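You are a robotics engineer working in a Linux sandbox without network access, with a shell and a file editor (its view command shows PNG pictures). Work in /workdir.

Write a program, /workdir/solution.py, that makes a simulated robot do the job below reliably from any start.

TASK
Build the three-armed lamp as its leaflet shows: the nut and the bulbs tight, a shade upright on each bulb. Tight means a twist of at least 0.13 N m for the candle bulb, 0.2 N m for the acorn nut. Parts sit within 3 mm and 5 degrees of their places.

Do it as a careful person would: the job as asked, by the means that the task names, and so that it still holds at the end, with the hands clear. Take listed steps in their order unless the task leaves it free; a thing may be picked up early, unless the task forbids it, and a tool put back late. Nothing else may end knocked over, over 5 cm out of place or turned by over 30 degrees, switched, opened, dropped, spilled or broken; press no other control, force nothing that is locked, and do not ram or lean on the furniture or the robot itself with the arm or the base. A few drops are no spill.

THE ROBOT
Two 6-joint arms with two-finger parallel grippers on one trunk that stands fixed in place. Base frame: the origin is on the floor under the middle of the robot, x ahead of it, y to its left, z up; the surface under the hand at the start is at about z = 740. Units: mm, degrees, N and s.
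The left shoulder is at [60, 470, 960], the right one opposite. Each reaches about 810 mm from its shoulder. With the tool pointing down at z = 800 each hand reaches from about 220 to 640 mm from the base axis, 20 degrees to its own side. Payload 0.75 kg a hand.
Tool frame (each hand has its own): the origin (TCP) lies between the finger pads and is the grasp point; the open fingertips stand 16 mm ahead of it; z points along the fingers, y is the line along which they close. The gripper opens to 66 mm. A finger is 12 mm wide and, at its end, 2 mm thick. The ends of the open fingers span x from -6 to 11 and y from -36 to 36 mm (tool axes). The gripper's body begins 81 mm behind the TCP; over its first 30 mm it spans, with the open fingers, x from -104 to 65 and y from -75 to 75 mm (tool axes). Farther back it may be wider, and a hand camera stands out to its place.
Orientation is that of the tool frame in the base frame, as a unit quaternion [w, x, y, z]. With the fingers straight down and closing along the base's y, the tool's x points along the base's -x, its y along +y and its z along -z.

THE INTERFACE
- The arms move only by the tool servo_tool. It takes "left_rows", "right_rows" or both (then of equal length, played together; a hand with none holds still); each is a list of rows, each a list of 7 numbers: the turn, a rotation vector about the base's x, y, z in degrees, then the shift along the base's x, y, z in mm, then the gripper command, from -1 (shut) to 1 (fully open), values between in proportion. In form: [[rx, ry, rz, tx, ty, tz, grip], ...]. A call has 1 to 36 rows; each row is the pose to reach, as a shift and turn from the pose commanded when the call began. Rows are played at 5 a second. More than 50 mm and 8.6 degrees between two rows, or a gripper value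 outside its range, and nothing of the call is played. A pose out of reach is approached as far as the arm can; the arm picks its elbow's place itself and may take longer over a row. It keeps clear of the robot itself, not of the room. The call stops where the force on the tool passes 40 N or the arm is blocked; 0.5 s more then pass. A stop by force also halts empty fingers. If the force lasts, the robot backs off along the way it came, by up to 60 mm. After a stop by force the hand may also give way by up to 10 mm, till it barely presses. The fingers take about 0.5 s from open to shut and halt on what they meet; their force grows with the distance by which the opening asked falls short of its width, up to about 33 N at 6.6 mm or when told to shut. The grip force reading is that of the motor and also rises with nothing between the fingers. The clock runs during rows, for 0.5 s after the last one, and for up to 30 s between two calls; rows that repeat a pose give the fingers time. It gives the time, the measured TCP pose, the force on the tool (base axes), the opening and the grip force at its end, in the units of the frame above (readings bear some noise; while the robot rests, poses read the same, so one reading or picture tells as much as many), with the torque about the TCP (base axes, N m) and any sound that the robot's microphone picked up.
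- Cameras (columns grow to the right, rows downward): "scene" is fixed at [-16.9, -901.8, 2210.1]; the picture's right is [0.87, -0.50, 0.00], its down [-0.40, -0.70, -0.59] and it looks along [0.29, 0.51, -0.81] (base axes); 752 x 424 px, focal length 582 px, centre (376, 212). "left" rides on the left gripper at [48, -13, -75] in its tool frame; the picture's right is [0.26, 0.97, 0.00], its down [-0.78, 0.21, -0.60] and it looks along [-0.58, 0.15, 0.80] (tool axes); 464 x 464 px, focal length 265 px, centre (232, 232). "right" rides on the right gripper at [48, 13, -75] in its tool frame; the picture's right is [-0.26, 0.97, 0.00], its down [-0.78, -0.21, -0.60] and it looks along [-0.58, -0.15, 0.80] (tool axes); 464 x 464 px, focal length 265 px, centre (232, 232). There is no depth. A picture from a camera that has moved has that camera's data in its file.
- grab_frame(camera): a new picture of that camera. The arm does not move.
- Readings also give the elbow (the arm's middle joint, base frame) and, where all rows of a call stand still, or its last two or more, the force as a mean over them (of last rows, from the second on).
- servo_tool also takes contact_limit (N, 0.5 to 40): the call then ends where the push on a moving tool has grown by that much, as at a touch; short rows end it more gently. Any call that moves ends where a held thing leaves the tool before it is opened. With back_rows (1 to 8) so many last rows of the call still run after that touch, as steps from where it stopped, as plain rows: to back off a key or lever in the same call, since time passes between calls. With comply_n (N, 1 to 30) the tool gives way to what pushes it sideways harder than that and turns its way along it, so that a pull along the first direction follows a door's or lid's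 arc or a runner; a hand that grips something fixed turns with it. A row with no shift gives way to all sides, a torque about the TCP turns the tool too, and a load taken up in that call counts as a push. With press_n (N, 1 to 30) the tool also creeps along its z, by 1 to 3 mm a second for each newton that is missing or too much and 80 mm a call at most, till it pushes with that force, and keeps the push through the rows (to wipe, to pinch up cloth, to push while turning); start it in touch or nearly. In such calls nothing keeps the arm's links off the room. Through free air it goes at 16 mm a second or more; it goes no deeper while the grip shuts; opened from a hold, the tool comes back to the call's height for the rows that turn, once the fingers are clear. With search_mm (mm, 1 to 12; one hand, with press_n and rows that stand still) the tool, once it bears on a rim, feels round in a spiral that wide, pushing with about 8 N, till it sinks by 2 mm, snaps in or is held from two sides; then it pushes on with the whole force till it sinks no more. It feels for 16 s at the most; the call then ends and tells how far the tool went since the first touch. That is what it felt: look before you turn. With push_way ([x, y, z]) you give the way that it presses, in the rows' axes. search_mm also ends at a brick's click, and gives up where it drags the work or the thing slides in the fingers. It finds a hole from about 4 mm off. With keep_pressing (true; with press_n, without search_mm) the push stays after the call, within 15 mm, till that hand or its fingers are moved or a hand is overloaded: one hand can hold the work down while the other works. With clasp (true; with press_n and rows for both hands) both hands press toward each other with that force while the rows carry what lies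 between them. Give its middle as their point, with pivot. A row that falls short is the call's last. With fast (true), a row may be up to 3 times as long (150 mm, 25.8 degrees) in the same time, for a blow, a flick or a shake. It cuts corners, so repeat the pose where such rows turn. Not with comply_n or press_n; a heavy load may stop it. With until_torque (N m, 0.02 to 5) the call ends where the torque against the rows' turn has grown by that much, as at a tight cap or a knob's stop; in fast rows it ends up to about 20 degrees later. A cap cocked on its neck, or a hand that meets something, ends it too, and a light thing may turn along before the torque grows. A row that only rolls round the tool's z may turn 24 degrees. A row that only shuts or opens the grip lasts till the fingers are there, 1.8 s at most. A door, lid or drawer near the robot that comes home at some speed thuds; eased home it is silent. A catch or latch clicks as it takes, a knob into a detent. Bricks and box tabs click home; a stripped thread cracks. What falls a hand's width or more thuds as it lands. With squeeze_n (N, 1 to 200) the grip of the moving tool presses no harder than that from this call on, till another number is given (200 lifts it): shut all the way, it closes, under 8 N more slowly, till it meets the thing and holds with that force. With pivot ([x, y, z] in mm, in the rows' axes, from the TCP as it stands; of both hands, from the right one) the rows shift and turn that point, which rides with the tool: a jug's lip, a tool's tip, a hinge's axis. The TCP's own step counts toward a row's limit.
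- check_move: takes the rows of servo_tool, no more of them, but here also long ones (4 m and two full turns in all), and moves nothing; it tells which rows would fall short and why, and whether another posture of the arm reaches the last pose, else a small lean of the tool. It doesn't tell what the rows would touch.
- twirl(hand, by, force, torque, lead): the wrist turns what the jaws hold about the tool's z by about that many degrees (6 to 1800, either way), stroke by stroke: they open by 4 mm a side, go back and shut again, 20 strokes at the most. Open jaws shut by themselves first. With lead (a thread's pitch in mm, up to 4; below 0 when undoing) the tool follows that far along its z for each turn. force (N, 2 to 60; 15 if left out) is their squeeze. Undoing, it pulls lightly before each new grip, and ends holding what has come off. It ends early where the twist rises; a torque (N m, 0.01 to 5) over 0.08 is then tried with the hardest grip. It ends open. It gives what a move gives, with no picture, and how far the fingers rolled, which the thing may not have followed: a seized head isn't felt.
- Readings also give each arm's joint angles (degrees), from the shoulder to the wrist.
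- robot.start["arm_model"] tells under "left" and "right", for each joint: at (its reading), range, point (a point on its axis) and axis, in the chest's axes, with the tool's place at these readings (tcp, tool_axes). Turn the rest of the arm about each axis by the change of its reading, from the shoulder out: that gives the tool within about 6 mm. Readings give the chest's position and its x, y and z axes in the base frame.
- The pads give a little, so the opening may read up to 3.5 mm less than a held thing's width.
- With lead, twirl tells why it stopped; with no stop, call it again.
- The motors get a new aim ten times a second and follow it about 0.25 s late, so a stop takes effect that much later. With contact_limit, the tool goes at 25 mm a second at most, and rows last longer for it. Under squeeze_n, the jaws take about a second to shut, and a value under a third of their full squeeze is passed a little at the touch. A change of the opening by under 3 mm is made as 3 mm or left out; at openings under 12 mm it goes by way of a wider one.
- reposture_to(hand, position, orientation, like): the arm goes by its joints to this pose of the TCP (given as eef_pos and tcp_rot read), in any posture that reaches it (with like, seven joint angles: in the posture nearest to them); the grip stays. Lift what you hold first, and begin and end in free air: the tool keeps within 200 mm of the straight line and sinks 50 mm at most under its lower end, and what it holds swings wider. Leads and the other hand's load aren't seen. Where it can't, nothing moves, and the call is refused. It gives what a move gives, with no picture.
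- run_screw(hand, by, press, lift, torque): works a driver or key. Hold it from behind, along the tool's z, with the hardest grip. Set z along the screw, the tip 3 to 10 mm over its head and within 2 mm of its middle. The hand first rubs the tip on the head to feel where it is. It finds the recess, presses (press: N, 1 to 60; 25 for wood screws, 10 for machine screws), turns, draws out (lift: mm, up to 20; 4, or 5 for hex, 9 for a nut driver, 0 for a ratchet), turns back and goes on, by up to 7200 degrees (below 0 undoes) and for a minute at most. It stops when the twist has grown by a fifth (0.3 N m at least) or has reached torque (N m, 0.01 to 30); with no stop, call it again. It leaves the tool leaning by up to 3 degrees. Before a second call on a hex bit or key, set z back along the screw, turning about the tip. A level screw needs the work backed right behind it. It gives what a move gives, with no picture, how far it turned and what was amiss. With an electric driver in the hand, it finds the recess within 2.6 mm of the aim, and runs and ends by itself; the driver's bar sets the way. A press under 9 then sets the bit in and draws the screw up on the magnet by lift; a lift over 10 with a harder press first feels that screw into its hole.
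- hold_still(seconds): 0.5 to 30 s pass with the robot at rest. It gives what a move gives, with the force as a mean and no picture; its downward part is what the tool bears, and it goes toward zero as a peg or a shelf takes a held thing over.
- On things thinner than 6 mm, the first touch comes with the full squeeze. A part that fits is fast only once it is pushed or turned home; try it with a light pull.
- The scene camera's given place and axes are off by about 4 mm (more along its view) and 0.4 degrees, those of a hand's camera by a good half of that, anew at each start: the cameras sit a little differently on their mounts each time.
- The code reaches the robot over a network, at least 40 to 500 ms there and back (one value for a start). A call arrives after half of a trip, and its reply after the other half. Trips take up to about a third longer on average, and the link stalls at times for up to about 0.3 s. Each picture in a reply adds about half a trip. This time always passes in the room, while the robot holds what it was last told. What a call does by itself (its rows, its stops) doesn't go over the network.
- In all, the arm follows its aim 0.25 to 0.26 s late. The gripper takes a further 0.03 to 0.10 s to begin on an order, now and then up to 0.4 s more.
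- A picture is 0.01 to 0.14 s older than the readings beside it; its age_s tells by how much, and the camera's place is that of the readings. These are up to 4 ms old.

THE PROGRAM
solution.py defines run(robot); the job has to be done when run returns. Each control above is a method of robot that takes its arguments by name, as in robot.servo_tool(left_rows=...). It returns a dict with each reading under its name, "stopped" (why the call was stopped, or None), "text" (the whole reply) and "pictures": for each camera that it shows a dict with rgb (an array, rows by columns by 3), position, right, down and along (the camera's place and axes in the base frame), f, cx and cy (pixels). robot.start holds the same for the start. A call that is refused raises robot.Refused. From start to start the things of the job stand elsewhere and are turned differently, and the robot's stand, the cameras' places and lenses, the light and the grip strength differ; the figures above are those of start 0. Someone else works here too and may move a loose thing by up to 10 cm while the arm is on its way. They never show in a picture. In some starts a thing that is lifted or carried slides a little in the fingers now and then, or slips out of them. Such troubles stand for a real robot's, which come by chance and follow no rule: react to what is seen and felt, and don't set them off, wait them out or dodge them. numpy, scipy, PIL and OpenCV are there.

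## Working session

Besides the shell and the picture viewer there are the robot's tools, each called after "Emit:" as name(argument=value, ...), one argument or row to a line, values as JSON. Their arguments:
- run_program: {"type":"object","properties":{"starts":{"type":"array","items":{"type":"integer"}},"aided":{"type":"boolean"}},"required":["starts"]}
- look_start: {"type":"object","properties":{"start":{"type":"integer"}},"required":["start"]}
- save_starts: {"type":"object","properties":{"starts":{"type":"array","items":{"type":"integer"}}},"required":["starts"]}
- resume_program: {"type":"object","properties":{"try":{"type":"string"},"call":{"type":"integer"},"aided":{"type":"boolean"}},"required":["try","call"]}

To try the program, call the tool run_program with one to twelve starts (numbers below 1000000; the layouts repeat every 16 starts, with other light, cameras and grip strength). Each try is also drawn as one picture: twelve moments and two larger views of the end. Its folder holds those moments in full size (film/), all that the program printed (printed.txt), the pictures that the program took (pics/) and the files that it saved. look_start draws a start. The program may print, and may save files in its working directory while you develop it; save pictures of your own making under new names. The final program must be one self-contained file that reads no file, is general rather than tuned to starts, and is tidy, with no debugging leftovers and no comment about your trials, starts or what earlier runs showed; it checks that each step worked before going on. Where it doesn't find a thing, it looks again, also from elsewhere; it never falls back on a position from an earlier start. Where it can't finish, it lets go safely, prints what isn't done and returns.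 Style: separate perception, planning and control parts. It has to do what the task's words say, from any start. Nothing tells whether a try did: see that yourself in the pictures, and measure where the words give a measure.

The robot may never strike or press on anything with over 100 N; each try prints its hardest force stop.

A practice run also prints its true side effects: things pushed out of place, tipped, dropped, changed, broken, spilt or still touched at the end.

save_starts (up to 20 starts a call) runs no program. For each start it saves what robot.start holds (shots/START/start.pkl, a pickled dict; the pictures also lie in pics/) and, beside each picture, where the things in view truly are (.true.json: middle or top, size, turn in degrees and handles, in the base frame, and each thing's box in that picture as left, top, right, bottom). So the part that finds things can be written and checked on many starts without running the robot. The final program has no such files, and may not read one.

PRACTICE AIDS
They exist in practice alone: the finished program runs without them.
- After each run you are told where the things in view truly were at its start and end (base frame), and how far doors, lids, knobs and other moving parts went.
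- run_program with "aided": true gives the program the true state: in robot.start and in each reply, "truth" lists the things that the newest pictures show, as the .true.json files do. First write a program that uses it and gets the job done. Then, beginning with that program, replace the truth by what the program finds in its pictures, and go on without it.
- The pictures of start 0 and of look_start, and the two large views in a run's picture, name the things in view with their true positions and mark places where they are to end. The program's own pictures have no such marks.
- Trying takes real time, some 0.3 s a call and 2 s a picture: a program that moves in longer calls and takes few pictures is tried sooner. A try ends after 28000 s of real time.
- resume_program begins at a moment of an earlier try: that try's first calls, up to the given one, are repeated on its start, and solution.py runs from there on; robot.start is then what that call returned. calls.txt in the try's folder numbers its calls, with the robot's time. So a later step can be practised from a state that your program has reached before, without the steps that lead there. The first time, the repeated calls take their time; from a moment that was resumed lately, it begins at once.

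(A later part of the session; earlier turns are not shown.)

```bash
cd /workdir && cat src/i_grasps.py src/k_leaflet.py
```

```text
# ======================================================================================
# Planning: grasps, hand-overs and viewpoints
# ======================================================================================

OPEN = 66.0
STAND_OFF = 55.0
LIFT = 45.0
FINGER_MIDDLE = 2.5
SIDE_OVERLAP = 60.0
PASSING = 7.0  # what a hand-over takes off a plan's score
SPINS = pose(R=about(Z, np.arange(0, 360, 15)))
ALOFT = pose(Z * 2000)

Grasp = collections.namedtuple("Grasp", "T width mounts give")


def pinches(place, tilts, depth):
    """Tool poses that close along a place's y, coming from its z side tilted towards its x side."""
    ways = -heading(0, 90 - np.asarray(tilts, float))
    turns = np.concatenate([frame(ways, Y), frame(ways, -Y)])
    return place @ pose(R=turns) @ pose([-FINGER_MIDDLE, 0, -depth])


def opening_for(widths):
    return np.minimum(widths + 15, OPEN)


class Grasps:
    """The kinds of grasp on a part: tool poses in its frame, with widths, merits and whether they serve for mounting.

    For a round part each kind stands for all its spins about the part's axis. The jaws may shut by `give` more than a width.
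    A part that has to stay upright is `sided`: it cannot be carried through a whole roll of the wrist, so each kind
    comes twice, once for either side of the roll's range.
    """

    def __init__(self, shape, *families, spins=SPINS, give=5.5, sided=False):
        self.spins, self.give = spins if shape.round else SPINS[:1], give
        self.poses = np.concatenate([family[0].reshape(-1, 4, 4) for family in families])
        columns = [np.concatenate([np.resize(family[k], family[0].size // 16) for family in families]) for k in (1, 2, 3)]
        part = [Thing(shape, ALOFT)]
        fits = hand_clearance(ALOFT @ self.poses, columns[0] + 3, part, 3) > 0
        for back in (0, 15, 30, 45):
            fits &= hand_clearance(ALOFT @ self.poses @ pose(-Z * back), opening_for(columns[0]), part, 3) > 1.5
        kinds = np.repeat(np.nonzero(fits)[0], 1 + sided)
        self.poses, self.widths, self.merits, self.mounts = (column[kinds] for column in (self.poses, *columns))
        self.sides = np.resize([1, -1], len(kinds)) * sided

    def scores(self, space, parts, rise, kinds=slice(None)):
        """Scores for each of the part's poses, each spin and each kind."""
        tools = parts[..., None, None, :, :] @ self.spins[:, None] @ self.poses[kinds]
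        scores = reach_scores(space, tools, self.widths[kinds], rise)
        return np.where(space.kinematics.solve(tools)[..., 5] * self.sides[kinds] < -SIDE_OVERLAP, -np.inf, scores)

    def one(self, spin, kind):
        return Grasp(self.spins[spin] @ self.poses[kind], self.widths[kind], self.mounts[kind], self.give)


@functools.cache
def grasps_of(shape):
    def across(height, width, depths):
        return [(pinches(pose(Z * height), range(0, 181, 15), depth), width, (depths[0] - depth) / 4, True) for depth in depths]

    if shape is COLUMN:
        return Grasps(shape, (SOCKETS[:, None] @ pinches(pose([2, 0, -11]), range(-30, 76, 15), 8), 18.1, 0.0, False),
                      (SPINS[:, None] @ pinches(pose(Z * 108), range(0, 76, 15), 8), 7.8, -4.0, False))
    if shape is ARM:
        block_, bow = pose([4.5, 0, 7.5]), pose([66, 0, -26.6], about(Y, 90))
        return Grasps(shape, (pinches(block_, range(-30, 31, 15), 10.5), 13.1, 2.0, True),
                      *((HOLDER @ SPINS[:, None] @ pinches(pose(Z * 29), range(0, 136, 15), depth), 20.7, merit, False)
                        for depth, merit in ((5, 0.0), (9, -1.0))),
                      (bow @ SPINS[:, None] @ pinches(pose(), range(60, 121, 15), 11), 8.5, -4.0, False))
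    if shape is SHADE:
        walls = {tilt: pose([25.4 - abs(tilt) / 50, tilt / 9, 73.6], about(Y, abs(tilt) / 10 - 17.5) @ about(Z, -90))
                 for tilt in range(-45, 46, 15)}
        return Grasps(shape, *((pinches(wall, [tilt], 4 + abs(tilt) / 11), 6.5, -(tilt / 30) ** 2, True) for tilt, wall in walls.items()),
                      spins=SPINS[[3, 4, 5, 11, 12, 13, 19, 20, 21]], sided=True)
    return Grasps(shape, *{
        COVER: across(5.5, 51.6, (12.5,)) + across(7, 51.6, (12.5,)),
        NUT: across(12, 24.5, (6, 9)),
        SLEEVE: across(23.9, 28, (7, 10)),
        BULB: across(43, 35.3, (2, 6, 9))}[shape])


GIRTHS = {NUT: (13, 24.5, 6), SLEEVE: (23.9, 28, 11), BULB: (43, 35.3, 5)}  # height, width, and more width at 30 degrees askew


def odd_grasps(thing, space):
    """Fingertip grasps, only good for shifting, on a round part that is far off or hemmed in: askew or lengthwise."""
    (height, width, more), length = GIRTHS[thing.shape], 2 * thing.shape.middle[2]
    random, count = np.random.default_rng(4), 60000
    ways = heading(random.uniform(0, 360, count), np.degrees(np.arcsin(random.uniform(-1, -0.3, count))))
    turns = rot(thing.T).T @ frame(ways, np.cross(Z, ways)) @ about(Z, random.uniform(0, 360, count))
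    skews = np.abs(90 - angle_between(turns[..., 1], Z))
    along = (skews > 80) & (length < 55)
    heights = np.where(along, length / 2, height + random.uniform(-3, 3, count))
    poses = pose(np.outer(heights, Z), turns) @ pose([-FINGER_MIDDLE, 0, -11.5])
    widths, merits = np.where(along, length + 1, width + more * skews / 30), -4 - np.where(along, 90 - skews, skews) / 10
    tools = thing.T @ poses
    joints = space.kinematics.solve(tools)
    rows = np.nonzero((along | (skews < 32)) & (np.abs(tools[:, 2, 1]) < 0.5) & (space.kinematics.room(joints) > 1))[0][:6000]
    rows = np.append(rows[space.clearance(joints[rows], 2, opening_for(widths[rows])) > 0.5][:1000], 0)
    return Grasps(thing.shape, (poses[rows], widths[rows], merits[rows], False), spins=SPINS[:1], give=14)


def comfort(kinematics, tools):
    """A score for tool poses: far from the joints' ends, the wrist not turned over, and not leaning much."""
    joints, lean = kinematics.solve(tools), angle_between(axis_z(tools), -Z)
    return np.minimum(kinematics.room(joints), 12) / 3 - (lean / 45) ** 2 - 3 * ramp(np.abs(joints[..., 3]), 70, 150)


def stand_off(tools):
    """Where the hand waits before it goes in to these poses, and after it has let go."""
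    return shifted(tools @ pose(-Z * STAND_OFF), Z * 15)


def reach_scores(space, tools, widths, rise):
    """Scores of tool poses that are entered or left with open fingers, and with shut ones from `rise` above."""
    flat, widths = tools.reshape(-1, 4, 4), np.broadcast_to(widths, tools.shape[:-2]).ravel()
    scores = np.full(len(flat), -np.inf)
    rows = np.nonzero((space.kinematics.room(space.kinematics.solve(flat)) > 1) & (axis_z(flat)[:, 2] < 0.3))[0]
    gaps = space.line_clearance(flat[rows], -axis_z(flat[rows]) * STAND_OFF, 4, opening=opening_for(widths[rows]))
    rows, gaps = rows[gaps > 0.5], gaps[gaps > 0.5]
    gaps = np.minimum(gaps, space.clearance(space.kinematics.solve(stand_off(flat[rows])), 14, OPEN) - 6)
    gaps = np.minimum(gaps, space.line_clearance(flat[rows], Z * rise, 3, opening=widths[rows]))
    scores[rows] = np.where(gaps > 0.5, 3 * np.log(np.maximum(gaps, 0.5) / 8) + comfort(space.kinematics, flat[rows]), -np.inf)
    return scores.reshape(tools.shape[:-2])


def placing_scores(kinematics, shape, goals, things, rise):
    """For each goal and kind of grasp on a part, the score of the best way to mount the part there."""
    grasps = grasps_of(shape)
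    scores = np.full((len(goals), len(grasps.poses)), -np.inf)
    scores[:, grasps.mounts] = grasps.scores(Space(kinematics, things, OPEN), goals, rise, grasps.mounts).max(1)
    return scores


def hardest_first(shape, parts, placings):
    """Merits for the goals: the most for the one that is hardest for the arm which is likely to mount the later parts."""
    middle = np.mean([part.middle for part in parts], 0)
    arms = sorted(placings, key=lambda arm: norm(arm.kinematics.shoulder - middle))
    ease = np.maximum(placings[arms[shape is ARM]].max(1), -3)
    return 1.5 * (ease.min() - ease)


def burial(thing, things):
    """From 0 to 1, how surely a part would take one of the things with it as it is lifted."""
    lifted = shifted(thing.T, np.outer([10, 20, 30, LIFT], Z))
    return ramp(load_probe(thing.shape).clearance(lifted, things, 2).min(), 0, -3)


def lift_for(thing, things):
    """How far a part has to rise to come clear of what it lies in or sits on."""
    heights = np.array([LIFT, 65, 90])
    return heights[load_probe(thing.shape).clearance(shifted(thing.T, np.outer(heights, Z)), things, 6).argmax()]


def picking_scores(kinematics, thing, grasps, things, tried):
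    """Scores for each spin and kind of grasp on a part where it lies; tool poses tried before count less."""
    scores = grasps.scores(Space(kinematics, things, OPEN), thing.T, lift_for(thing, things)) + grasps.merits
    for tool in tried:
        steps = difference(thing.T @ grasps.spins[:, None] @ grasps.poses, tool)
        scores -= 3 * ramp(norm(steps[..., :3]) + norm(steps[..., 3:]), 50, 10)
    return scores - 8 * burial(thing, things)


def passing_scores(shape, holding, width, wanted):
    """Scores for each spin and kind of the wanted grasps on a part, while another hand holds it and then lets go."""
    grasps, giver = grasps_of(shape), ALOFT @ holding
    spins, kinds = np.nonzero(np.isfinite(np.tile(wanted, (len(grasps.spins), 1))))
    tools, gaps = ALOFT @ grasps.spins[spins] @ grasps.poses[kinds], np.full(len(kinds), 12.0)
    for back, opens in itertools.product((0, 25, STAND_OFF), ("taker", "giver")):
        rows, moved = gaps > 2, pose(-Z * back)
        if opens == "taker":
            gap = hand_clearance(tools[rows] @ moved, opening_for(grasps.widths[kinds[rows]]), hand_body(giver, width), 12)
        else:
            gap = hand_clearance(tools[rows], grasps.widths[kinds[rows]], hand_body(giver @ moved, opening_for(width)), 12)
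        gaps[rows] = np.minimum(gaps[rows], gap)
    scores = np.full((len(grasps.spins), len(wanted)), -np.inf)
    scores[spins, kinds] = np.where(gaps > 2, wanted[kinds] + 3 * np.log(np.maximum(gaps, 2) / 12), -np.inf)
    return scores


def taking_scores(shape, own, givers):
    """How welcome each kind of grasp is to a hand that takes a part over: to mount it, or else to pass it back.

    `own` and `givers` are the two hands' placing scores.
    """
    grasps = grasps_of(shape)
    if np.isfinite(own).any() or np.isinf(givers).all() or shape.round:
        return own + grasps.merits
    relays = np.where(grasps.mounts, -np.inf, grasps.merits) - PASSING
    return np.max([passing_scores(shape, grasps.poses[k], grasps.widths[k], relays + givers[k] + grasps.merits[k])[0]
                   for k in np.nonzero(np.isfinite(givers))[0]], 0)


def plan_pick(arms, thing, things, placings, tried):
    """Score, arm and grasp for picking a part up so that this arm can mount it, or else can pass it on."""
    grasps, best = grasps_of(thing.shape), (-np.inf, None, None)
    scores = {arm: picking_scores(arm.kinematics, thing, grasps, things, tried) for arm in arms}
    for arm in arms:
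        totals = scores[arm] + placings[arm]
        if totals.max() > best[0]:
            best = totals.max(), arm, grasps.one(*np.unravel_index(totals.argmax(), totals.shape))
    for arm, other in (arms, arms[::-1]) if thing.shape is not SHADE else ():
        wanted = taking_scores(thing.shape, placings[other], placings[arm]) - PASSING
        for kind in np.argsort(-scores[arm].max(0))[:12 if thing.shape.round else 60]:
            if scores[arm][:, kind].max() + wanted.max() <= best[0]:
                break
            grasp = grasps.one(scores[arm][:, kind].argmax(), kind)
            total = scores[arm][:, kind].max() + passing_scores(thing.shape, grasp.T, grasp.width, wanted).max()
            if total > best[0]:
                best = total, arm, grasp
    return best


def plan_shift(arms, thing, things, places, tried):
    """Score, arm, grasp and place for carrying a part to one of these places, of which the first are best."""
    best = -np.inf, None, None, None
    for odd, arm in itertools.product((False, True), arms) if len(places) else ():
        if odd and (best[0] > -4 or thing.shape not in GIRTHS):
            break
        grasps = odd_grasps(thing, Space(arm.kinematics, things, OPEN)) if odd else grasps_of(thing.shape)
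        scores = picking_scores(arm.kinematics, thing, grasps, things, tried)
        for spin, kind in zip(*np.unravel_index(np.argsort(-scores, axis=None)[:25], scores.shape)):
            if scores[spin, kind] + 4 <= best[0]:
                break
            grasp = grasps.one(spin, kind)
            totals = reach_scores(Space(arm.kinematics, things, OPEN), places @ grasp.T, grasp.width, LIFT)
            totals += scores[spin, kind] - np.linspace(0, 3, len(places))
            if totals.max() > best[0]:
                best = totals.max(), arm, grasp, places[totals.argmax()]
    return best


def handy_places(shape, places, things, placings):
    """Those places from which an arm could take a part straight to its seat, by the arms' placing scores; best first."""
    grasps, scores = grasps_of(shape), np.full(len(places), -np.inf)
    for arm, placing in placings.items():
        kinds = np.argsort(-placing)[:min(16, np.isfinite(placing).sum())]
        totals = grasps.scores(Space(arm.kinematics, things, OPEN), places, LIFT, kinds) + placing[kinds]
        scores = np.maximum(scores, totals.max((1, 2), initial=-np.inf))
    return places[np.argsort(-scores)[:np.isfinite(scores).sum()]]


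def plan_place(arm, holding, goals, things, rise, merits=0.0):
    """The best of the goals, spun as need be, at which the arm can put a load that it holds at that tool pose; or None."""
    goals = goals[:, None] @ (SPINS if arm.load.shape.round else SPINS[:1])
    tools = goals @ holding
    scores = reach_scores(Space(arm.kinematics, things, OPEN), tools, arm.opening, rise) + np.reshape(merits, (-1, 1))
    joints = np.nan_to_num(arm.kinematics.solve(tools))
    scores -= travel(joints, arm.joints) / 600
    if arm.load.shape in MOST_LEAN:
        scores -= 20 * ramp(np.abs(joints[..., 5] - arm.joints[5]), 150, 260)
    return goals.reshape(-1, 4, 4)[scores.argmax()] if np.isfinite(scores).any() else None


WOUND_BACK = -160.0


def plan_thread_grip(arms, point, things):
    """The arm that can best turn something about the plumb line through a point: with its tool pose and stand-off."""
    best = -np.inf, None
    for arm in arms:
        kinematics = arm.kinematics
        tool = pose(point, frame(-Z, Y))
        tool = tool @ pose(R=about(Z, WOUND_BACK - np.nan_to_num(kinematics.solve(tool)[5]) * kinematics.signs[5]))
        joints = kinematics.solve(np.array([tool, kinematics.backed(tool, STAND_OFF + 10)]))
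        room = kinematics.room(joints)
        if room[0] > best[0] and room[0] > 0 and Space(kinematics, things, OPEN).clearance(joints)[1] > 6:
            best = room[0], (arm, tool, joints[1])
    return best[1]


def viewpoints(camera, space, start, points, screens, others, distance, lowest):
    """Joint angles from which the camera sees some points well past the screens, best first.

    `others` are places that they have been seen from; a view from another side is worth more.
    """
    random, target, count = np.random.default_rng(2), points.mean(0), 2500
    sights = -heading(random.uniform(0, 360, count), random.uniform(lowest, 75, count))
    eyes = target - sights * distance * random.uniform(0.9, 1.8, (count, 1))
    aims = frame(sights, random.normal(size=(count, 3)) * 0.7 - Z) @ turn(random.uniform([-20, -12, 0], [0, 12, 0], (count, 3)))
    joints = camera.kinematics.solve(pose(eyes, aims) @ inverse(camera.mount))
    costs = travel(joints, start) / 400 + 4 * norm(eyes - target) / distance + ramp(camera.kinematics.room(joints), 10, 3)
    for other in others:
        costs += 4 * np.abs(dot(sights, unit(target - other))) ** 3
    rows = np.nonzero(camera.kinematics.room(joints) > 3)[0]
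    rows = rows[np.argsort(costs[rows])]
    rows = rows[space.clearance(joints[rows]) > space.MARGIN - 1][:70]
    costs = costs[rows] + [9 * hidden(points, eye, screens).mean() for eye in eyes[rows]]
    return joints[rows[np.argsort(costs)]]


def hand_overs(giver, taker, things, table, wanted):
    """Ways to pass the giver's load on, best first: the giver's joints and the taker's grasp.

    `wanted` scores the kinds of grasp for the taker.
    """
    load, grasps = giver.load, grasps_of(giver.load.shape)
    merits = passing_scores(load.shape, inverse(load.T), giver.opening, wanted)
    spins, kinds = np.unravel_index(np.argsort(-merits, axis=None)[:min(24, np.isfinite(merits).sum())], merits.shape)

    random = np.random.default_rng(3)
    middles = random.uniform([280, -200, 850], [540, 200, 1080], (9000, 3))
    poses = pose(middles, Rotation.random(len(middles), random_state=random).as_matrix()) @ pose(-load.shape.middle)
    joints = giver.kinematics.solve(poses @ inverse(load.T))
    scores = np.minimum(giver.kinematics.room(joints), 20) / 5 - middles[:, 2] / 80 - travel(joints, giver.joints) / 500
    scores -= 3 * ramp(table.distance(middles), -70, 0) + 3 * ramp(np.abs(joints[:, 3]), 70, 150)
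    usable = giver.kinematics.room(joints) > 6
    usable[usable] = Space(giver.kinematics, things, giver.opening, load).clearance(joints[usable], 30) > 28
    poses, joints, scores = poses[usable], joints[usable], scores[usable]

    tools = poses[:, None] @ grasps.spins[spins] @ grasps.poses[kinds]
    near, far = (taker.kinematics.solve(tools @ pose(-Z * back)) for back in (0, STAND_OFF))
    room = np.minimum(taker.kinematics.room(near), taker.kinematics.room(far))
    totals = scores[:, None] + merits[spins, kinds] + np.minimum(room, 20) / 5 - 3 * ramp(np.abs(near[..., 3]), 70, 150)
    totals[~((room > 6) & (np.abs(near - far).max(-1) < 40))] = -np.inf
    for i, j in zip(*np.unravel_index(np.argsort(-totals, axis=None)[:min(300, np.isfinite(totals).sum())], totals.shape)):
        ends, grasp = np.array([near[i, j], far[i, j]]), grasps.one(spins[j], kinds[j])
        retreat = giver.kinematics.solve(giver.kinematics.tool(joints[i]) @ pose(-Z * STAND_OFF))
        body = arm_body(giver.kinematics, joints[i], giver.opening)
        if (Space(taker.kinematics, things, OPEN).clearance(ends).min() > 20
                and Space(taker.kinematics, body, opening_for(grasp.width)).clearance(ends).min() > 2
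                and Space(giver.kinematics, things, OPEN).clearance(retreat[None])[0] > 15
                and np.abs(retreat - joints[i]).max() < 40):
            yield joints[i], grasp


# ======================================================================================
# Planning: the leaflet's steps
# ======================================================================================

class Thread:
    """A part that is screwed down by `length`, gripped from above at `height`, until it bears `twist` (N m)."""

    def __init__(self, length, pitch, height, width, twist):
        self.length, self.pitch, self.height, self.width, self.twist = length, pitch, height, width, twist


class Step:
    """Parts of one shape go to seats posed in their anchors: `depth` down from first touch, pressed with `force`.

    `aim` is how nearly a part has to be lined up over its seat, and `fit` how near to it a seated one is seen.
    """

    def __init__(self, shape, anchor, seats, depth, force, thread=None, aim=(1.8, 1.3, 4), fit=(5, 3.5, 3)):
        self.shape, self.anchor, self.seats = shape, anchor, np.reshape(seats, (-1, 4, 4))
        self.depth, self.force, self.thread, self.aim, self.fit = depth, force, thread, np.array(aim), np.array(fit)

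    def free_seats(self, column):
        """Pairs of anchor and seat that still want a part."""
        return [(anchor, seat) for anchor in column.family if anchor.shape is self.anchor for seat in self.seats
                if not any(rider.shape is self.shape and norm(pos(rider.T) - pos(anchor.T @ seat)) < 20 for rider in anchor.riders)]

    def misfit(self, T, seat):
        """How far a part is from its seat: turned, sideways and higher."""
        step = difference(T, seat)
        turned = angle_between(axis_z(T), axis_z(seat)) if self.shape.round else norm(step[:3])
        return np.array([turned, norm(step[3:5]), step[5]])

    def is_seated(self, T, seat, leeway=1.0):
        """Whether a part is at its seat, or farther down its thread."""
        error = self.misfit(T, seat)
        return bool((error < self.fit * leeway).all() and error[2] > -6 - (self.thread.length if self.thread else 0))


STEPS = [Step(ARM, COLUMN, SOCKETS, 20.4, 10),
         Step(COVER, COLUMN, pose(Z * 108.4), 23.6, 8),
         Step(NUT, COLUMN, pose(Z * 133), 0.0, 4, Thread(8.0, 1.25, 17.5, 24.5, 0.2), fit=(9, 4, 3)),
         Step(SLEEVE, ARM, HOLDER, 48.0, 6, fit=(7, 5, 3.5)),
         Step(BULB, ARM, HOLDER @ pose(Z * 42), 6.0, 6, Thread(7.5, 2.6, 49.0, 35.3, 0.13), fit=(12, 6, 3)),
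         Step(SHADE, BULB, pose(Z * 13.5), 75.5, 0, aim=(3.5, 2.2, 6), fit=(5, 4, 3.5))]
```

```bash
cd /workdir && cat src/j_site.py src/m_control.py src/p_cell.py
```

```text
# ======================================================================================
# Planning: where the lamp is built, and how the heavy column slides there
# ======================================================================================

HOLDERS = SOCKETS @ HOLDER
SHOULDERS = np.array([Kinematics(hand).shoulder[:2] for hand in HANDS])
BASE_RADIUS = 69.5
FARTHEST_THREAD = 578.0


def thread_reach(sites):
    """How far the farthest thread lies from its nearer shoulder: threads are turned from straight above."""
    threads = apply(sites, np.vstack([pos(HOLDERS), Z]))[..., None, :2]
    return norm(threads - SHOULDERS).min(-1).max(-1)


def segment_distance(points, a, b):
    """For each segment on the table's plane, its distance from the nearest of the points."""
    points, a, b = points[:, :2], a[..., None, :2], b[..., None, :2]
    along = np.clip(dot(points - a, b - a) / np.maximum(dot(b - a, b - a), 1e-9), 0, 1)
    return norm(points - a - along[..., None] * (b - a)).min(-1)


def way_gap(thing, start, sites):
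    """The gap between a thing and the column's base as that slides from the start to each site."""
    return segment_distance(apply(thing.T, thing.shape.points[:80]), pos(start), pos(sites)) - BASE_RADIUS


def arms_gap(thing, sites):
    """The gap, seen from above, between a thing and the lamp's arms at each site."""
    holders = apply(sites, pos(HOLDERS))
    return segment_distance(apply(thing.T, thing.shape.points[:40]), pos(sites)[..., None, :], holders).min(-1) - 23


def choose_site(column, fixed, loose, table):
    """The column's best pose to build on: in reach of both hands, with few parts in the way."""
    spots = np.stack(np.meshgrid(np.arange(290, 470, 10), np.arange(-200, 201, 10), column.T[2, 3]), -1).reshape(-1, 3)
    turns = np.arange(-60, 61, 7.5)
    sites = pose(spots[:, None], about(Z, turns) @ rot(column.T)).reshape(-1, 4, 4)
    turned, ways = np.abs(np.tile(turns, len(spots))), norm(pos(sites) - pos(column.T))
    sites, turned, ways = np.concatenate([sites, column.T[None]]), np.append(turned, 0), np.append(ways, 0)
    moves = ways > 0
    reach, edge = thread_reach(sites) + 6 * moves, -table.distance(pos(sites)) - BASE_RADIUS
    usable = (reach < FARTHEST_THREAD) & (turned <= 0.3 * ways) & (edge > -12 + 12 * moves) & (sites[:, 0, 3] > 310)
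    sites, turned, ways, moves, reach, edge = (a[usable] for a in (sites, turned, ways, moves, reach, edge))
    costs = 3.0 * moves + ways / 150 + turned / 40 + (np.maximum(reach - 530, 0) / 28) ** 2 + ramp(edge, 20, 0)
    farther = ramp(norm(pos(sites)[:, None, :2] - SHOULDERS).max(1), 560, 670)
    costs += farther * (2 + 1.5 * sum(thing.shape is ARM and axis_z(thing.T)[2] < 0.8 for thing in loose))
    for shade in (thing for thing in loose if thing.shape is SHADE):
        shoulder = SHOULDERS[norm(SHOULDERS - shade.middle[:2]).argmin()]
        costs += ramp(norm(apply(sites, pos(HOLDERS))[..., :2] - shoulder), 690, 710).sum(1)
    costs += 0.6 * ramp(table.distance(apply(sites, pos(HOLDERS))).max(1), -40, 20)
    for thing in fixed:
        needed = np.minimum(12, way_gap(thing, column.T, column.T) - 1)
        gaps = way_gap(thing, column.T, sites)
        costs += np.where(gaps < needed, np.inf, 1.5 * ramp(gaps, 30, 12) * moves)
        costs += 6 * ramp(arms_gap(thing, sites), 40, 0) * (thing.shape not in STANDING)
    for thing in loose:
        blocks = np.maximum(ramp(way_gap(thing, column.T, sites), 24, 18) * moves, ramp(arms_gap(thing, sites), 40, 5))
        costs += blocks * (2.0 if thing.shape in (ARM, SHADE) else 1.3)
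    return sites[costs.argmin()] if np.isfinite(costs).any() else None


def creep_off(tools, poses):
    """How far the fingers may slide on the column as they drag it along these poses; pushing at its hub, they do not."""
    lengthwise = np.cross(tools[:, :3, 1], Z)
    pulls = dot(np.diff(pos(poses), axis=0, prepend=pos(poses)[:1]), lengthwise)
    outward = dot(pos(tools @ pose([FINGER_MIDDLE, 0, 8])) - pos(poses), lengthwise)
    return np.cumsum(np.abs(pulls) * (outward * np.sign(pulls) > -10))


def plan_haul(arms, column, things, site):
    """The arm and grasp with which the column gets farthest towards the site, and its poses on the way."""
    step = difference(site, column.T)
    poses = nudged(column.T, np.linspace(0, 1, int(norm(step[3:]) / 6) + 3)[:, None] * step)
    grasps, best = grasps_of(COLUMN), (-np.inf, None)
    for arm in arms:
        space = Space(arm.kinematics, things, OPEN)
        scores = reach_scores(space, column.T @ grasps.poses, grasps.widths, 0) + grasps.merits
        outward = unit(pos(column.T)[:2] - arm.kinematics.shoulder[:2])
        scores += 5 * abs(dot(outward, unit(step[3:5])))
        for k in np.nonzero(np.isfinite(scores))[0]:
            tools = poses @ grasps.poses[k]
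            joints, retreats = (arm.kinematics.solve(tools @ pose(-Z * back)) for back in (0, STAND_OFF))
            fine = (np.minimum(arm.kinematics.room(joints), arm.kinematics.room(retreats)) > 2) & (np.abs(joints - retreats).max(1) < 40)
            fine[1:] &= np.abs(np.diff(joints, axis=0)).max(1) < 8
            fine &= space.clearance(joints, 14, opening_for(grasps.widths[k])) > 10
            fine &= creep_off(tools, poses) < 1.3 * grasps.widths[k]
            count = int(np.cumprod(fine).sum())
            score = scores[k] + 14 * count / len(poses)
            if count >= min(len(poses), 4) and score > best[0]:
                best = score, (arm, grasps.one(0, k), poses[:count])
    return best[1]


def in_the_way(thing, start, site):
    """Whether a loose part would be hit by the sliding column, or be left under the lamp's arms."""
    slides = norm(pos(site) - pos(start)) > 0
    return slides and way_gap(thing, start, site) < 16 or arms_gap(thing, site) < 18


def out_of_reach(arms, part, fixed, site):
    """Whether a part, far from the arms or close to the site, would be hard to pick up once the lamp has grown there."""
    if norm(part.middle[:2] - SHOULDERS).min() < 600 and norm((part.middle - pos(site))[:2]) > 220:
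        return False
    lamp = [Thing(COLUMN, site)] + [Thing(ARM, T) for T in site @ SOCKETS]
    if part.shape in (BULB, SHADE):
        lamp += [Thing(BULB, T) for T in site @ HOLDERS @ pose(Z * 35)]
    return all(picking_scores(arm.kinematics, part, grasps_of(part.shape), fixed + lamp, []).max() < -3 for arm in arms)


def resting_height(thing):
    return thing.middle[2] - apply(thing.T, thing.shape.points)[:, 2].min()


def spare_places(thing, things, table, start, site, shoulders, count):
    """Poses for a part, lying as it does now, on free table handy to one of the shoulders; best first.

    They keep clear of the column's way from its start to its site.
    """
    spots = np.stack(np.meshgrid(np.arange(240, 680, 20), np.arange(-700, 701, 20), TABLE_Z + 12), -1).reshape(-1, 3)
    size = norm(apply(thing.T, thing.shape.points)[:, :2] - thing.middle[:2]).max()
    way = spread(pos(start), pos(site), 10)
    gaps = [-table.distance(spots) - 25, segment_distance(way, spots, spots) - BASE_RADIUS - 12, norm((spots - pos(site))[:, :2]) - 160]
    gaps += [segment_distance(apply(other.T, other.shape.points), spots, spots) for other in things]
    gaps = np.minimum.reduce(gaps) - size
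    reach = norm(spots[:, None, :2] - shoulders).min(1)
    costs = norm(spots - thing.middle) / 250 - np.minimum(gaps, 55) / 10 + 6 * ramp(reach, 480, 720) + 3 * ramp(reach, 380, 260)
    spots, chosen = spots[gaps > 10][np.argsort(costs[gaps > 10])], []
    while len(spots) and len(chosen) < count:
        chosen.append(spots[0] + Z * (resting_height(thing) - 12))
        spots = spots[norm(spots - spots[0]) > 70]
    middles = pose(np.reshape(chosen, (-1, 1, 3)), about(Z, [0, 45, -45, 90, -90, 135, -135, 180]) @ rot(thing.T))
    return (middles @ pose(-thing.shape.middle)).reshape(-1, 4, 4)


# ======================================================================================
# Control: one arm
# ======================================================================================

class Mishap(Exception):
    """A step did not go as planned; the job looks again and retries."""


class Arm:
    """Moves one arm. A joint follows its command only once its friction is taken up; `slack` tracks that."""

    STIFFNESS = np.array([1.2, 4.6, 3.9, 1.05, 2.0, 0.5])  # N m per degree

    def __init__(self, robot, hand):
        self.robot, self.hand = robot, hand
        self.kinematics = Kinematics(hand)
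        self.camera = Camera(hand, self.kinematics)
        self.joints = self.opening = self.reply = None
        self.load = self.source = None  # what the hand holds, posed in the tool, and as it lay before
        self.held = 0.0  # the opening at which the load was gripped
        self.grip, self.slack = 1.0, np.zeros(6)
        self.read(robot.start)
        self.aim, self.pinned = self.joints, False

    def read(self, reply):
        w, x, y, z = reply[self.hand + "_tcp_rot"]
        told = pose(reply[self.hand + "_eef_pos"], Rotation.from_quat([x, y, z, w]).as_matrix())
        coarse = np.delete(reply[self.hand + "_joint angles"], 2)
        J = self.kinematics.jacobian(coarse, true=False)
        self.joints = coarse + np.linalg.solve(J.T @ J + np.eye(6), J.T @ difference(told, self.kinematics.tool(coarse, False)))
        self.opening, self.reply = reply[self.hand + "_grip_width"], reply

    @property
    def tool(self):
        return self.kinematics.tool(self.joints)

    @property
    def carried(self):
        return Thing(self.load.shape, self.tool @ self.load.T)

    @property
    def command(self):
        return self.joints + self.slack

    @property
    def body(self):
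        return arm_body(self.kinematics, self.joints, self.opening) + ([self.carried] if self.load else [])

    @property
    def friction(self):
        return np.array([0.28, 1.45 * self.lever(self.joints), 0.42, 0.12, 0.08, 0.2])

    def lever(self, joints):
        """How far out from the shoulder the arm's weight hangs, in m."""
        _, wrist, tool = self.kinematics.links(joints)
        return sum(norm((point - self.kinematics.shoulder)[..., :2]) for point in (wrist, pos(tool))) / 2000

    def upheld(self, joints):
        """The aim at which the soft joints sag to these angles."""
        return joints - np.multiply.outer(self.lever(joints), [0, 2.55, 0, 0, 0, 0]) - [0, 0, 0.55, 0, 0, 0]

    def rows(self, commands, origin):
        """Rows that step the joints' aim as these commands step from the origin."""
        aims = self.aim + self.upheld(np.vstack([origin, commands])) - self.upheld(origin)
        told, self.aim = self.kinematics.tool(aims, true=False), aims[-1]
        return [[*map(float, step), self.grip] for step in difference(told[1:], told[0])]

    def account(self, commands, reply):
        """Take in a reply: the new readings, and how much of the joints' friction is taken up."""
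        before, self.slack = self.joints, np.zeros(6)
        self.read(reply)
        if reply["stopped"] or "out of reach" in reply["text"]:
            self.aim, self.pinned = self.joints, False
            return reply["stopped"] or "out of reach"
        friction = self.friction
        if len(commands) > 3:
            for command in commands:
                before = np.clip(before, command - friction, command + friction)
            self.slack = commands[-1] - before
        else:
            moved, lag = self.joints - before, np.clip(commands[-1] - self.joints, -friction, friction)
            self.slack = np.where(np.abs(moved) > 0.13, np.sign(moved) * friction, lag)
        return None

    def play(self, commands, **options):
        """Send joint commands as rows; returns why the arm stopped early, if it did."""
        line = np.vstack([self.command, *commands])
        for k in range(0, len(commands), 36):
            piece = line[k + 1:k + 37]
            stopped = self.account(piece, self.robot.servo_tool(**{self.hand + "_rows": self.rows(piece, line[k])}, **options))
            if stopped:
                return stopped
        return None

    def paced(self, dense, pace):
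        """Commands along a line of joint angles, one for each row: easing in and out, and leading by the friction."""
        told = self.kinematics.tool(dense, true=False)
        steps = difference(told[1:], told[:-1])
        cost = np.maximum.reduce([norm(steps[:, :3]) / 7.0, norm(steps[:, 3:]) / 36, np.abs(np.diff(dense, axis=0)).max(1) / 10])
        along = np.concatenate([[0], np.cumsum(cost / pace + 1e-9)])
        weights = np.concatenate([[0.5], np.ones(int(along[-1])), [0.6, 0.25]])
        marks = np.concatenate([[0], np.cumsum(weights)]) / weights.sum() * along[-1]
        joints = np.stack([np.interp(marks, along, joint) for joint in dense.T], 1)
        lead, friction, commands = self.slack, self.friction, []
        for before, after in zip(joints, joints[1:]):
            lead = np.clip(lead + 7 * (after - before), -friction, friction)
            commands.append(after + lead)
        return commands

    def follow(self, waypoints, pace=1.0):
        """Go through free air along joint waypoints; returns whether the arm got to their end."""
        self.pin()
        commands = [command for a, b in zip([self.joints, *waypoints], waypoints)
                    for command in self.paced(np.linspace(a, b, 40), pace)]
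        stopped = self.play(commands + commands[-1:])
        if stopped and stopped != "out of reach":
            raise Mishap(f"the {self.hand} arm was stopped on its way: {stopped}")
        self.rest(waypoints[-1])
        return travel(self.joints, waypoints[-1]) < 60

    def rest(self, goal):
        """Wait while the arm is still catching up with its goal."""
        for _ in range(4):
            before = self.joints
            if travel(before, goal) < 12:
                return
            self.play([self.command])
            if travel(before, self.joints) < 1.5:
                return

    def slide(self, goal, pace=0.4, **options):
        """Take the tool straight to a pose; returns why it stopped early, if it did."""
        start = self.tool
        dense = self.kinematics.solve(nudged(start, np.linspace(0, 1, 20)[:, None] * difference(goal, start)))
        if not np.abs(np.diff(dense, axis=0)).max() < 20:
            raise Mishap(f"the {self.hand} arm cannot go straight there")
        commands = self.paced(dense, pace)
        return self.play(commands + commands[-1:], **options)

    def glide(self, goal, pace=0.4):
        """Slide where nothing should be in the way."""
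        stopped = self.slide(goal, pace)
        if stopped and stopped != "out of reach":
            raise Mishap(f"the {self.hand} arm was stopped: {stopped}")

    def settle(self, goal, point=np.zeros(3), tolerance=(1.0, 1.0, 1.0), tries=7):
        """Creep up to a pose until a point of the tool is within tolerance: in turn, sideways and in height."""
        target, centre = self.kinematics.solve(goal), pose(point)
        if np.isnan(target).any():
            raise Mishap(f"the {self.hand} arm cannot reach that far")
        for k in range(tries + 1):
            error = difference(goal @ centre, self.tool @ centre)
            miss = np.max(np.array([norm(error[:3]), norm(error[3:5]), abs(error[5])]) / tolerance)
            if miss < 1 + 0.08 * k or k == tries:
                return miss
            step = target - self.joints
            lead = np.where(np.abs(step) < 0.08, self.slack, np.sign(step) * self.friction)
            self.creep(self.joints + 0.9 * step + self.slack + 0.8 * (lead - self.slack))

    def creep(self, command):
        """Go to a joint command close by, in as few rows as that takes."""
        self.play(np.linspace(self.command, command, int(np.abs(command - self.command).sum() / 4) + 2)[1:])

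    def bear_down(self, depth):
        """Aim that far below where the arm stands, so that it is drawn neither up nor aside as its wrist rolls."""
        lower = np.linalg.lstsq(self.kinematics.jacobian(self.joints), np.array([0, 0, 0, 0, 0, -depth]), rcond=0.01)[0]
        self.creep(self.command + self.upheld(self.joints + lower) - self.aim)

    def haul(self, tools, force):
        """Pull what the fingers hold along tool poses, leading the soft joints by what that force bends them."""
        path = self.kinematics.solve(tools)
        leads = [np.degrees(self.kinematics.jacobian(joints)[3:].T @ force) / 1000 / self.STIFFNESS for joints in path]
        commands = [*np.linspace(self.command, path[0] + leads[0], 6)[1:], *(path + leads), *[path[-1] + leads[-1]] * 3]
        if self.play(commands):
            return
        self.slack = commands[-1] - self.joints
        self.play(np.linspace(self.command, self.joints, 5)[1:])

    def open_to(self, opening):
        self.grip = float(np.clip(opening / 33 - 1, -1, 1))
        if abs(opening - self.opening) > 2:
            self.play([self.command] * 2)

    def shut(self, force):
        self.grip = -1.0
        self.play([self.command] * 6, squeeze_n=force)

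    def press(self, force, rows=5, **options):
        """Creep down until the tool pushes with that force."""
        self.play([self.command] * rows, press_n=force, push_way=[0, 0, -1], **options)
        self.aim, self.pinned, self.slack = self.joints, False, np.zeros(6)

    def rise(self, height):
        """Take the tool straight up from where it has pressed; returns whether it came, and eases off if not."""
        self.pin()
        start = self.tool
        self.glide(shifted(start, Z * height), 0.25)
        came = self.pinned = self.tool[2, 3] - start[2, 3] > height / 2
        self.pin()
        return came

    def pin(self):
        """Tell the robot its aim outright, where the arm stands, after a stop or a press has changed it."""
        if self.pinned:
            return
        self.aim = self.upheld(self.command)
        told = self.kinematics.tool(self.aim, true=False)
        x, y, z, w = Rotation.from_matrix(rot(told)).as_quat().tolist()
        self.read(self.robot.reposture_to(hand=self.hand, position=pos(told).tolist(), orientation=[w, x, y, z],
                                          like=np.insert(self.joints, 2, 0).tolist()))
        self.pinned = True

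    @property
    def rolled(self):
        """The wrist's roll, counted the way that threads tighten."""
        return self.joints[5] * self.kinematics.signs[5]

    @property
    def twist(self):
        """The torque that resists a tightening roll, with the wrist's friction in it."""
        return -dot(np.array(self.reply[self.hand + "_torque"]), axis_z(self.tool))

    def roll(self, by, step=22.0, **options):
        """Turn the wrist's last joint alone; returns why it stopped early, if it did."""
        slack, end = self.slack, self.command + np.eye(6)[5] * by * self.kinematics.signs[5]
        stopped = self.play([*np.linspace(self.command, end, int(np.ceil(abs(by) / step)) + 1)[1:], end], **options)
        if not stopped:
            self.slack = np.append(slack[:5], self.slack[5])
        return stopped

    def picture(self):
        data = self.robot.grab_frame(camera=self.hand)["pictures"][self.hand]
        return Picture(self.camera, data, self.joints, self.opening)


# ======================================================================================
# Control: two arms among the things on the table
# ======================================================================================

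PARKED = np.array([20, -25, 125, 0, 70, 0.0])
UNSEEN = Thing(Shape("unseen", [box(DARK, (150, 900), (-750, 750), (TABLE_Z, TABLE_Z + 120))], gap=400.0), pose())


class Cell:
    """The two arms, and what is known of the things on the table."""

    def __init__(self, robot):
        self.arms = [Arm(robot, hand) for hand in HANDS]
        self.calibration = Calibration({arm.hand: arm.camera for arm in self.arms})
        self.backdrop, self.things = None, []
        self.wary = True  # something may be on the table that is not among the things
        self.spots = []  # places where something may have changed
        self.tried = []  # tool poses at which a grip was tried

    @property
    def table(self):
        return self.backdrop.table if self.backdrop else None

    @property
    def column(self):
        for thing in self.things:
            if thing.shape is COLUMN:
                return thing
        raise Mishap("the column was not found")

    def other(self, arm):
        return self.arms[arm is self.arms[0]]

    def besides(self, *things):
        return [thing for thing in self.things if thing not in things]

    def space(self, arm, extra=()):
        things = self.things + self.other(arm).body + [UNSEEN] * self.wary + list(extra)
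        return Space(arm.kinematics, things, arm.opening, arm.load, self.table)

    def go(self, arm, goal, *further):
        """Move an arm to joint angles round everything; the other arm makes room for these and the further ones."""
        other, goals = self.other(arm), np.array([goal, *further])
        if arm.kinematics.room(goal) < -2:
            raise Mishap(f"the {arm.hand} arm cannot reach that far")
        against, alone = (Space(arm.kinematics, things, arm.opening, arm.load).clearance(goals) for things in (other.body, []))
        if (against < alone).any() and not other.load:
            self.park(other)
        path = self.space(arm).path(arm.joints, goal)
        if path is None and not other.load:
            self.park(other)
            path = self.space(arm).path(arm.joints, goal)
        if path is None or not arm.follow(path, 0.6 if arm.load else 1.0):
            raise Mishap(f"no way was found for the {arm.hand} arm")

    def park(self, arm):
        goal = np.append(PARKED[:5], np.clip(arm.joints[5], -90, 90))
        path = self.space(arm).path(arm.joints, goal) if travel(arm.joints, goal) > 40 else None
        if path:
            arm.follow(path)

    def view(self, arm, points, eyes=(), ahead=(), subject=None, distance=150.0, lowest=12.0):
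        """Take an empty hand to where its camera sees the points, from another side than these eyes did.

        It keeps clear of the other arm, also at its joint angles `ahead`. Returns whether there is such a place.
        """
        other = self.other(arm)
        arm.open_to(OPEN)
        space = self.space(arm, [thing for joints in ahead for thing in arm_body(other.kinematics, joints, OPEN)])
        screens = self.besides(subject) + arm_body(other.kinematics, other.joints, other.opening)
        for goal in viewpoints(arm.camera, space, arm.joints, np.reshape(points, (-1, 3)), screens, eyes, distance, lowest)[:3]:
            path = self.space(arm).path(arm.joints, goal)
            if path and arm.follow(path):
                return True
        return False

    def snap(self, arm):
        picture = arm.picture()
        if self.calibration.grain:
            self.calibration.register(picture)
        return picture

    def screens(self, *things):
        """What may hide these things: the other things and the hands."""
        return self.besides(*things) + [thing for arm in self.arms for thing in arm.body]

    def refit(self, thing, pictures, slack, reaches=(6, 4, 2, 2)):
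        """Bring a thing's pose up to date from fresh pictures; returns whether they show it there."""
        screens = self.screens(*thing.family)
        fit = fit_pose(thing, pictures, screens, slack, reaches)
        seen = rated(thing, fit, pictures, screens)
        note("refit", thing.shape.name, difference(fit.T, thing.T), fit.shares, fit.counts, "q", seen.quality, pictures=pictures, things=[seen])
        if seen.quality > 0.3:
            thing.move_to(fit.T)
        return seen.quality > 0.3

    def locate(self, part, pictures):
        """Refit the whole lamp, and then the branch with this part, which has play in its socket; returns whether it was seen."""
        lamp = self.column
        lamp.move_to(levelled(lamp.T))
        found = self.refit(lamp, pictures, (0.6, 0.6, 3, 3, 3, 1), (8, 5, 3, 2, 2))
        for branch in lamp.riders:
            if branch.shape is ARM and part in branch.family:
                found = self.refit(branch, pictures, (0.7, 0.7, 1, 2, 2, 1))
        return found

    def lose(self, thing):
        """Forget where a loose part is, and look for it before going on."""
        self.spots.append(thing.middle)
        self.things, self.wary = self.besides(thing), True
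        return Mishap(f"the {thing.shape.name} is not where it should be")
```

```bash
cd /workdir && cat src/q_looking.py src/r_handling.py
```

```text
# ======================================================================================
# Skills: looking over the table
# ======================================================================================

SURVEY = np.array([[35, 15, 83, 35, 81, 14], [42, 5, 99, 14, 68, 74], [38, 33, 63, -23, 49, 156],
                   [5, 42, 47, 31, 77, 157], [-19, 32, 58, 27, 81, 147], [-29, 32, 76, 67, 86, 45],
                   [40, -18, 120, -19, 90, -47], [8, -26, 138, -21, 69, -84]], float)


def survey(cell):
    """Pictures of the whole table from both hands; the first ones also calibrate the arms."""
    pictures = []
    for joints, arm in itertools.product(SURVEY, cell.arms):
        arm.open_to(OPEN)
        if Space(arm.kinematics, cell.things, OPEN).clearance(joints[None])[0] > 20:
            cell.go(arm, joints)
            pictures.append(cell.snap(arm))
    if cell.backdrop is None:
        cell.calibration.solve(pictures)
        cell.backdrop = Backdrop(pictures)
        cell.things = [cell.backdrop.leaflet]
        note("calibration", cell.calibration.values.round(1))
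    return pictures


def look_at(cell, spot, count):
    """Pictures of a spot from several sides, by the nearer hand."""
    arm = min(cell.arms, key=lambda arm: norm(arm.kinematics.shoulder - spot))
    if norm(pos(cell.other(arm).tool) - spot) < 330:
        cell.park(cell.other(arm))
    pictures = []
    for _ in range(count):
        if cell.view(arm, spot, [pos(picture.T) for picture in pictures], distance=230, lowest=35):
            pictures.append(cell.snap(arm))
    note("look at", spot, len(pictures))
    return pictures


def recheck(cell, pictures):
    """Update the things that the pictures show, and forget the loose parts that have gone."""
    mounted = [rider for thing in cell.things for rider in thing.family[1:]]
    for thing in cell.besides(*mounted):
        others, views = cell.besides(*thing.family), best_views(thing, pictures)
        if thing.shape is LEAFLET or sum(len(Sighting(thing, view, others).points) > 25 for view in views) < 2:
            continue
        seen = verify(thing, pictures, others)
        note("recheck", thing.shape.name, thing.middle, seen.middle - thing.middle, "q", seen.quality)
        if seen.quality < 0.45 and thing.shape is COLUMN:
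            seen = (find(COLUMN, 1, Votes(pictures, cell.backdrop, others), pictures, others) + [seen])[0]
        if seen.quality > 0.45:
            turns = pose(R=about(Z, np.arange(0, 360, STANDING.get(thing.shape, 360))))
            thing.move_to(min(seen.T @ turns, key=lambda T: norm(difference(T, thing.T)[:3])))
        elif thing.shape not in STANDING:
            cell.lose(thing)


def search(cell, pictures):
    """Find the missing things in the pictures, looking closer at what is doubtful; returns whether all are there."""
    settled, visited = cell.things, []
    hints = [Thing(step.shape, anchor.T @ seat) for lamp in cell.things if lamp.shape is COLUMN and lamp.riders
             for step in STEPS for anchor, seat in step.free_seats(lamp)]
    for _ in range(4):
        cell.things = take_stock(pictures, cell.backdrop, settled, hints)
        note("stock", [(t.shape.name, t.middle.round().tolist(), round(float(t.quality), 2)) for t in cell.things if t not in settled])
        short = [k for k, group in enumerate(STOCK) if lacking(group, cell.things)]
        spots = [thing.middle for thing in cell.things if not is_sure(thing)]
        if short:
            spots = cell.spots + Votes(pictures, cell.backdrop, cell.things).leftovers(len(visited) + 2) + spots
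        count = len(visited)
        for spot in spots:
            if len(visited) < count + 3 and all(norm(spot - other) > 60 for other in visited):
                visited.append(spot)
                pictures = pictures + look_at(cell, spot, 3)
        if len(visited) == count:
            break
        later = [shape for group in STOCK[min(short, default=9) + 1:] for shape in group]
        settled = [thing for thing in cell.things if thing in settled or is_sure(thing) and thing.shape not in later]
    for thing in cell.things:
        thing.quality = 1.0
    return not any(lacking(group, cell.things) for group in STOCK)


def look_again(cell):
    """Bring the things up to date: first round the spots where something happened, then everywhere."""
    cell.wary = True
    spots, cell.spots = cell.spots, []
    pictures = []
    for k, spot in enumerate(spots):
        if all(norm(spot - other) > 60 for other in spots[:k]):
            pictures += look_at(cell, spot, 4)
    recheck(cell, pictures)
    if not pictures or not search(cell, pictures):
        pictures = survey(cell)
        recheck(cell, pictures)
        search(cell, pictures)
    cell.wary, cell.spots = False, []


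# ======================================================================================
# Skills: taking, passing on and putting down
# ======================================================================================

SQUEEZE = {COLUMN: 200, ARM: 200, COVER: 25, NUT: 25, SLEEVE: 14, BULB: 14, SHADE: 10}
PIVOTS = [nudged(pose(), np.array(step, float)) for step in
          ([0, 14, 0, 0, 0, 0], [0, -14, 0, 0, 0, 0], [10, 0, 0, 0, 0, 0], [-10, 0, 0, 0, 0, 0], [0, 30, 0, 0, 0, 0],
           [0, -30, 0, 0, 0, 0], [0, 0, 0, 0, 0, 7], [0, 0, 0, 7, 0, 0], [0, 0, 0, -7, 0, 0])]


def withdraw(arm, opening):
    arm.open_to(opening)
    arm.load = None
    arm.glide(arm.kinematics.backed(arm.tool, STAND_OFF))


def go_round(arm, tool, width):
    """From the stand-off, bring the open fingers round something that wide; returns whether they got there."""
    arm.open_to(opening_for(width))
    entry = arm.kinematics.backed(tool, 24)
    arm.glide(entry)
    arm.settle(entry, tolerance=(2.0, 2.0, 3.0), tries=3)
    arm.glide(tool @ pose(-Z * 2), 0.25)
    miss = arm.settle(tool, tolerance=(1.5, 1.4, 1.2))
    note("   around", miss, difference(arm.tool, tool))
    return miss < 3


def take(arm, thing, T, grasp):
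    """Shut the hand on a thing that is at T by the arm's own readings."""
    if go_round(arm, T @ grasp.T, grasp.width):
        arm.shut(SQUEEZE[thing.shape])
    note("   shut", difference(arm.tool, T @ grasp.T), "width", grasp.width, arm.opening)
    if not max(grasp.width - grasp.give, 2.5) < arm.opening < grasp.width + 3.5:
        withdraw(arm, opening_for(grasp.width))
        raise Mishap(f"the {arm.hand} hand did not get its grip")
    in_hand = inverse(arm.tool) @ T
    arm.load, arm.source = Thing(thing.shape, shifted(in_hand, -Y * (in_hand @ grasp.T)[1, 3])), thing
    arm.held = arm.opening


def grip(cell, arm, thing, grasp):
    """Take hold of a thing where it stands, after a close look at it."""
    arm.open_to(OPEN)
    cell.go(arm, *arm.kinematics.solve(np.array([stand_off(thing.T @ grasp.T), thing.T @ grasp.T])))
    cell.spots = [thing.middle]
    picture = cell.snap(arm)
    if not cell.refit(thing, [picture], (2, 2, 3, 2, 2, 0.7)):
        raise Mishap(f"the {thing.shape.name} is not where it was")
    cell.tried.append(thing.T @ grasp.T)
    if thing.shape is BULB and lies_reversed(thing, picture, cell.screens(thing)):
        thing.move_to(thing.T @ BULB.flip)
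        raise Mishap("the bulb lies the other way round")
    take(arm, thing, arm.tool @ inverse(picture.tool) @ thing.T, grasp)
    cell.things.remove(thing)


def pick_up(cell, arm, part, grasp):
    grip(cell, arm, part, grasp)
    arm.glide(shifted(arm.tool, Z * lift_for(part, cell.things)), 0.3)


def let_go(cell, arm):
    """Open the hand and draw it back; returns what it held, among the things again."""
    thing = arm.source
    thing.move_to(arm.carried.T)
    cell.things.append(thing)
    cell.spots = [thing.middle]
    withdraw(arm, opening_for(arm.opening))
    return thing


def check_hold(cell, arm):
    """Feel whether the hand still holds its load; if not, keep clear of where that may be until it has been looked for."""
    arm.shut(SQUEEZE[arm.load.shape])
    if arm.opening > max(0.8 * arm.held - 4, 2.0):
        return
    thing, last = arm.source, arm.carried
    if norm(last.middle - thing.middle) > 100:
        thing.move_to(last.T)
    cell.things.append(thing)
    cell.spots = [thing.middle, np.append(last.middle[:2], TABLE_Z + 20)]
    arm.load, cell.wary = None, True


def measure_load(cell, arm):
    """Fit the pose of an arm's load in its hand to a picture from each hand; returns the pictures, made to agree."""
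    pictures, shape = [cell.snap(arm), cell.snap(cell.other(arm))], arm.load.shape
    screens = cell.things + hand_body(arm.tool, arm.opening)
    fit = fit_pose(arm.load, pictures, screens, (6, 4), held=True)
    if fit.share < 0.6:
        starts = [fit.T] + [pivot @ arm.load.T for pivot in PIVOTS] + [arm.load.T @ shape.flip] * (shape is BULB)
        fit = best_fit(arm.load, starts, pictures, screens, (8, 5), held=True)
    pictures[0].T = shifted(pictures[0].T, fit.shift)
    note("   load", shape.name, difference(fit.T, arm.load.T), fit.shares, fit.counts, "shift", fit.shift, pictures=pictures, things=[Thing(shape, pictures[0].tool @ fit.T)])
    if fit.share < 0.3:
        raise Mishap(f"the {shape.name} does not sit in the hand as it should")
    arm.load.T = fit.T
    return pictures


def hand_over(cell, giver, wanted):
    """Pass the giver's load to the other hand, in one of the wanted grasps; returns that grasp."""
    taker, shape = cell.other(giver), giver.load.shape
    joints, grasp = next(hand_overs(giver, taker, cell.things, cell.table, wanted), (None, None))
    if grasp is None:
        raise Mishap(f"no way was found to pass the {shape.name} to the {taker.hand} hand")
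    note("hand over", shape.name, "to", taker.hand, pos(giver.kinematics.tool(joints)), grasp.width, grasp.mounts)
    cell.go(giver, joints)
    points = apply(giver.carried.T, shape.points[:6])
    cell.view(taker, points, [pos(giver.camera.place(giver.joints))], distance=170, lowest=-30)
    measure_load(cell, giver)
    cell.go(taker, taker.kinematics.solve(giver.carried.T @ grasp.T @ pose(-Z * STAND_OFF)))
    own, seen = measure_load(cell, giver)
    take(taker, giver.source, taker.tool @ inverse(seen.tool) @ own.tool @ giver.load.T, grasp)
    withdraw(giver, opening_for(giver.opening))
    cell.park(giver)
    return grasp


def fetch(cell, arm, part, grasp, goals, merits, rise):
    """Pick a part up, and pass it on till a hand holds it as one of the goals needs; returns that arm and goal."""
    pick_up(cell, arm, part, grasp)
    for _ in range(4):
        for holding in (inverse(arm.load.T), grasp.T) if grasp.mounts else ():
            goal = plan_place(arm, holding, goals, cell.things, rise, merits)
            if goal is not None:
                return arm, goal
        placings = [(placing_scores(hand.kinematics, part.shape, goals, cell.things, rise) + merits[:, None]).max(0)
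                    for hand in (cell.other(arm), arm)]
        grasp, arm = hand_over(cell, arm, taking_scores(part.shape, *placings)), cell.other(arm)
    raise Mishap(f"no way was found to put the {part.shape.name} in its place")


def put_down(cell, arm, goal):
    """Set the load gently on the table, and see where it has come to rest."""
    cell.go(arm, *arm.kinematics.solve(shifted(goal, np.outer([LIFT, 0], Z)) @ inverse(arm.load.T)))
    arm.glide(shifted(goal, Z * 7) @ inverse(arm.load.T), 0.3)
    arm.settle(shifted(goal, Z * 3) @ inverse(arm.load.T), tolerance=(2.0, 4.0, 1.5))
    arm.press(2, 3)
    thing = let_go(cell, arm)
    arm.open_to(OPEN)
    if not cell.refit(thing, [cell.snap(arm)], (3, 3, 6, 5, 5, 1), (9, 6, 4, 2, 2)):
        raise cell.lose(thing)


def haul(cell, column, site):
    """Slide the heavy column towards its site, and see where it has got to."""
    plan = plan_haul(cell.arms, column, cell.besides(column), site)
    if plan is None:
        raise Mishap("no grasp was found to slide the column")
    arm, grasp, poses = plan
    note("haul", arm.hand, grasp.width, pos(poses[0]), pos(poses[-1]), "site", pos(site), difference(site, column.T))
    cell.park(cell.other(arm))
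    grip(cell, arm, column, grasp)
    arm.haul(poses @ inverse(poses[0]) @ arm.tool, unit(pos(poses[-1]) - pos(poses[0])) * 11 + Z * 6)
    let_go(cell, arm)
    column.move_to(levelled(column.T))
    arm.open_to(OPEN)
    pictures = [cell.snap(arm)]
    for viewer in (cell.other(arm), arm):
        if cell.view(viewer, column.middle, [pos(picture.T) for picture in pictures], subject=column, distance=190):
            pictures.append(cell.snap(viewer))
    seen = verify(column, pictures, cell.besides(column))
    note("hauled", difference(seen.T, column.T), "to site", difference(site, seen.T), seen.quality, pictures=pictures, things=[seen])
    if seen.quality < 0.45:
        raise Mishap("the column is not where it was slid to")
    column.move_to(seen.T)
```

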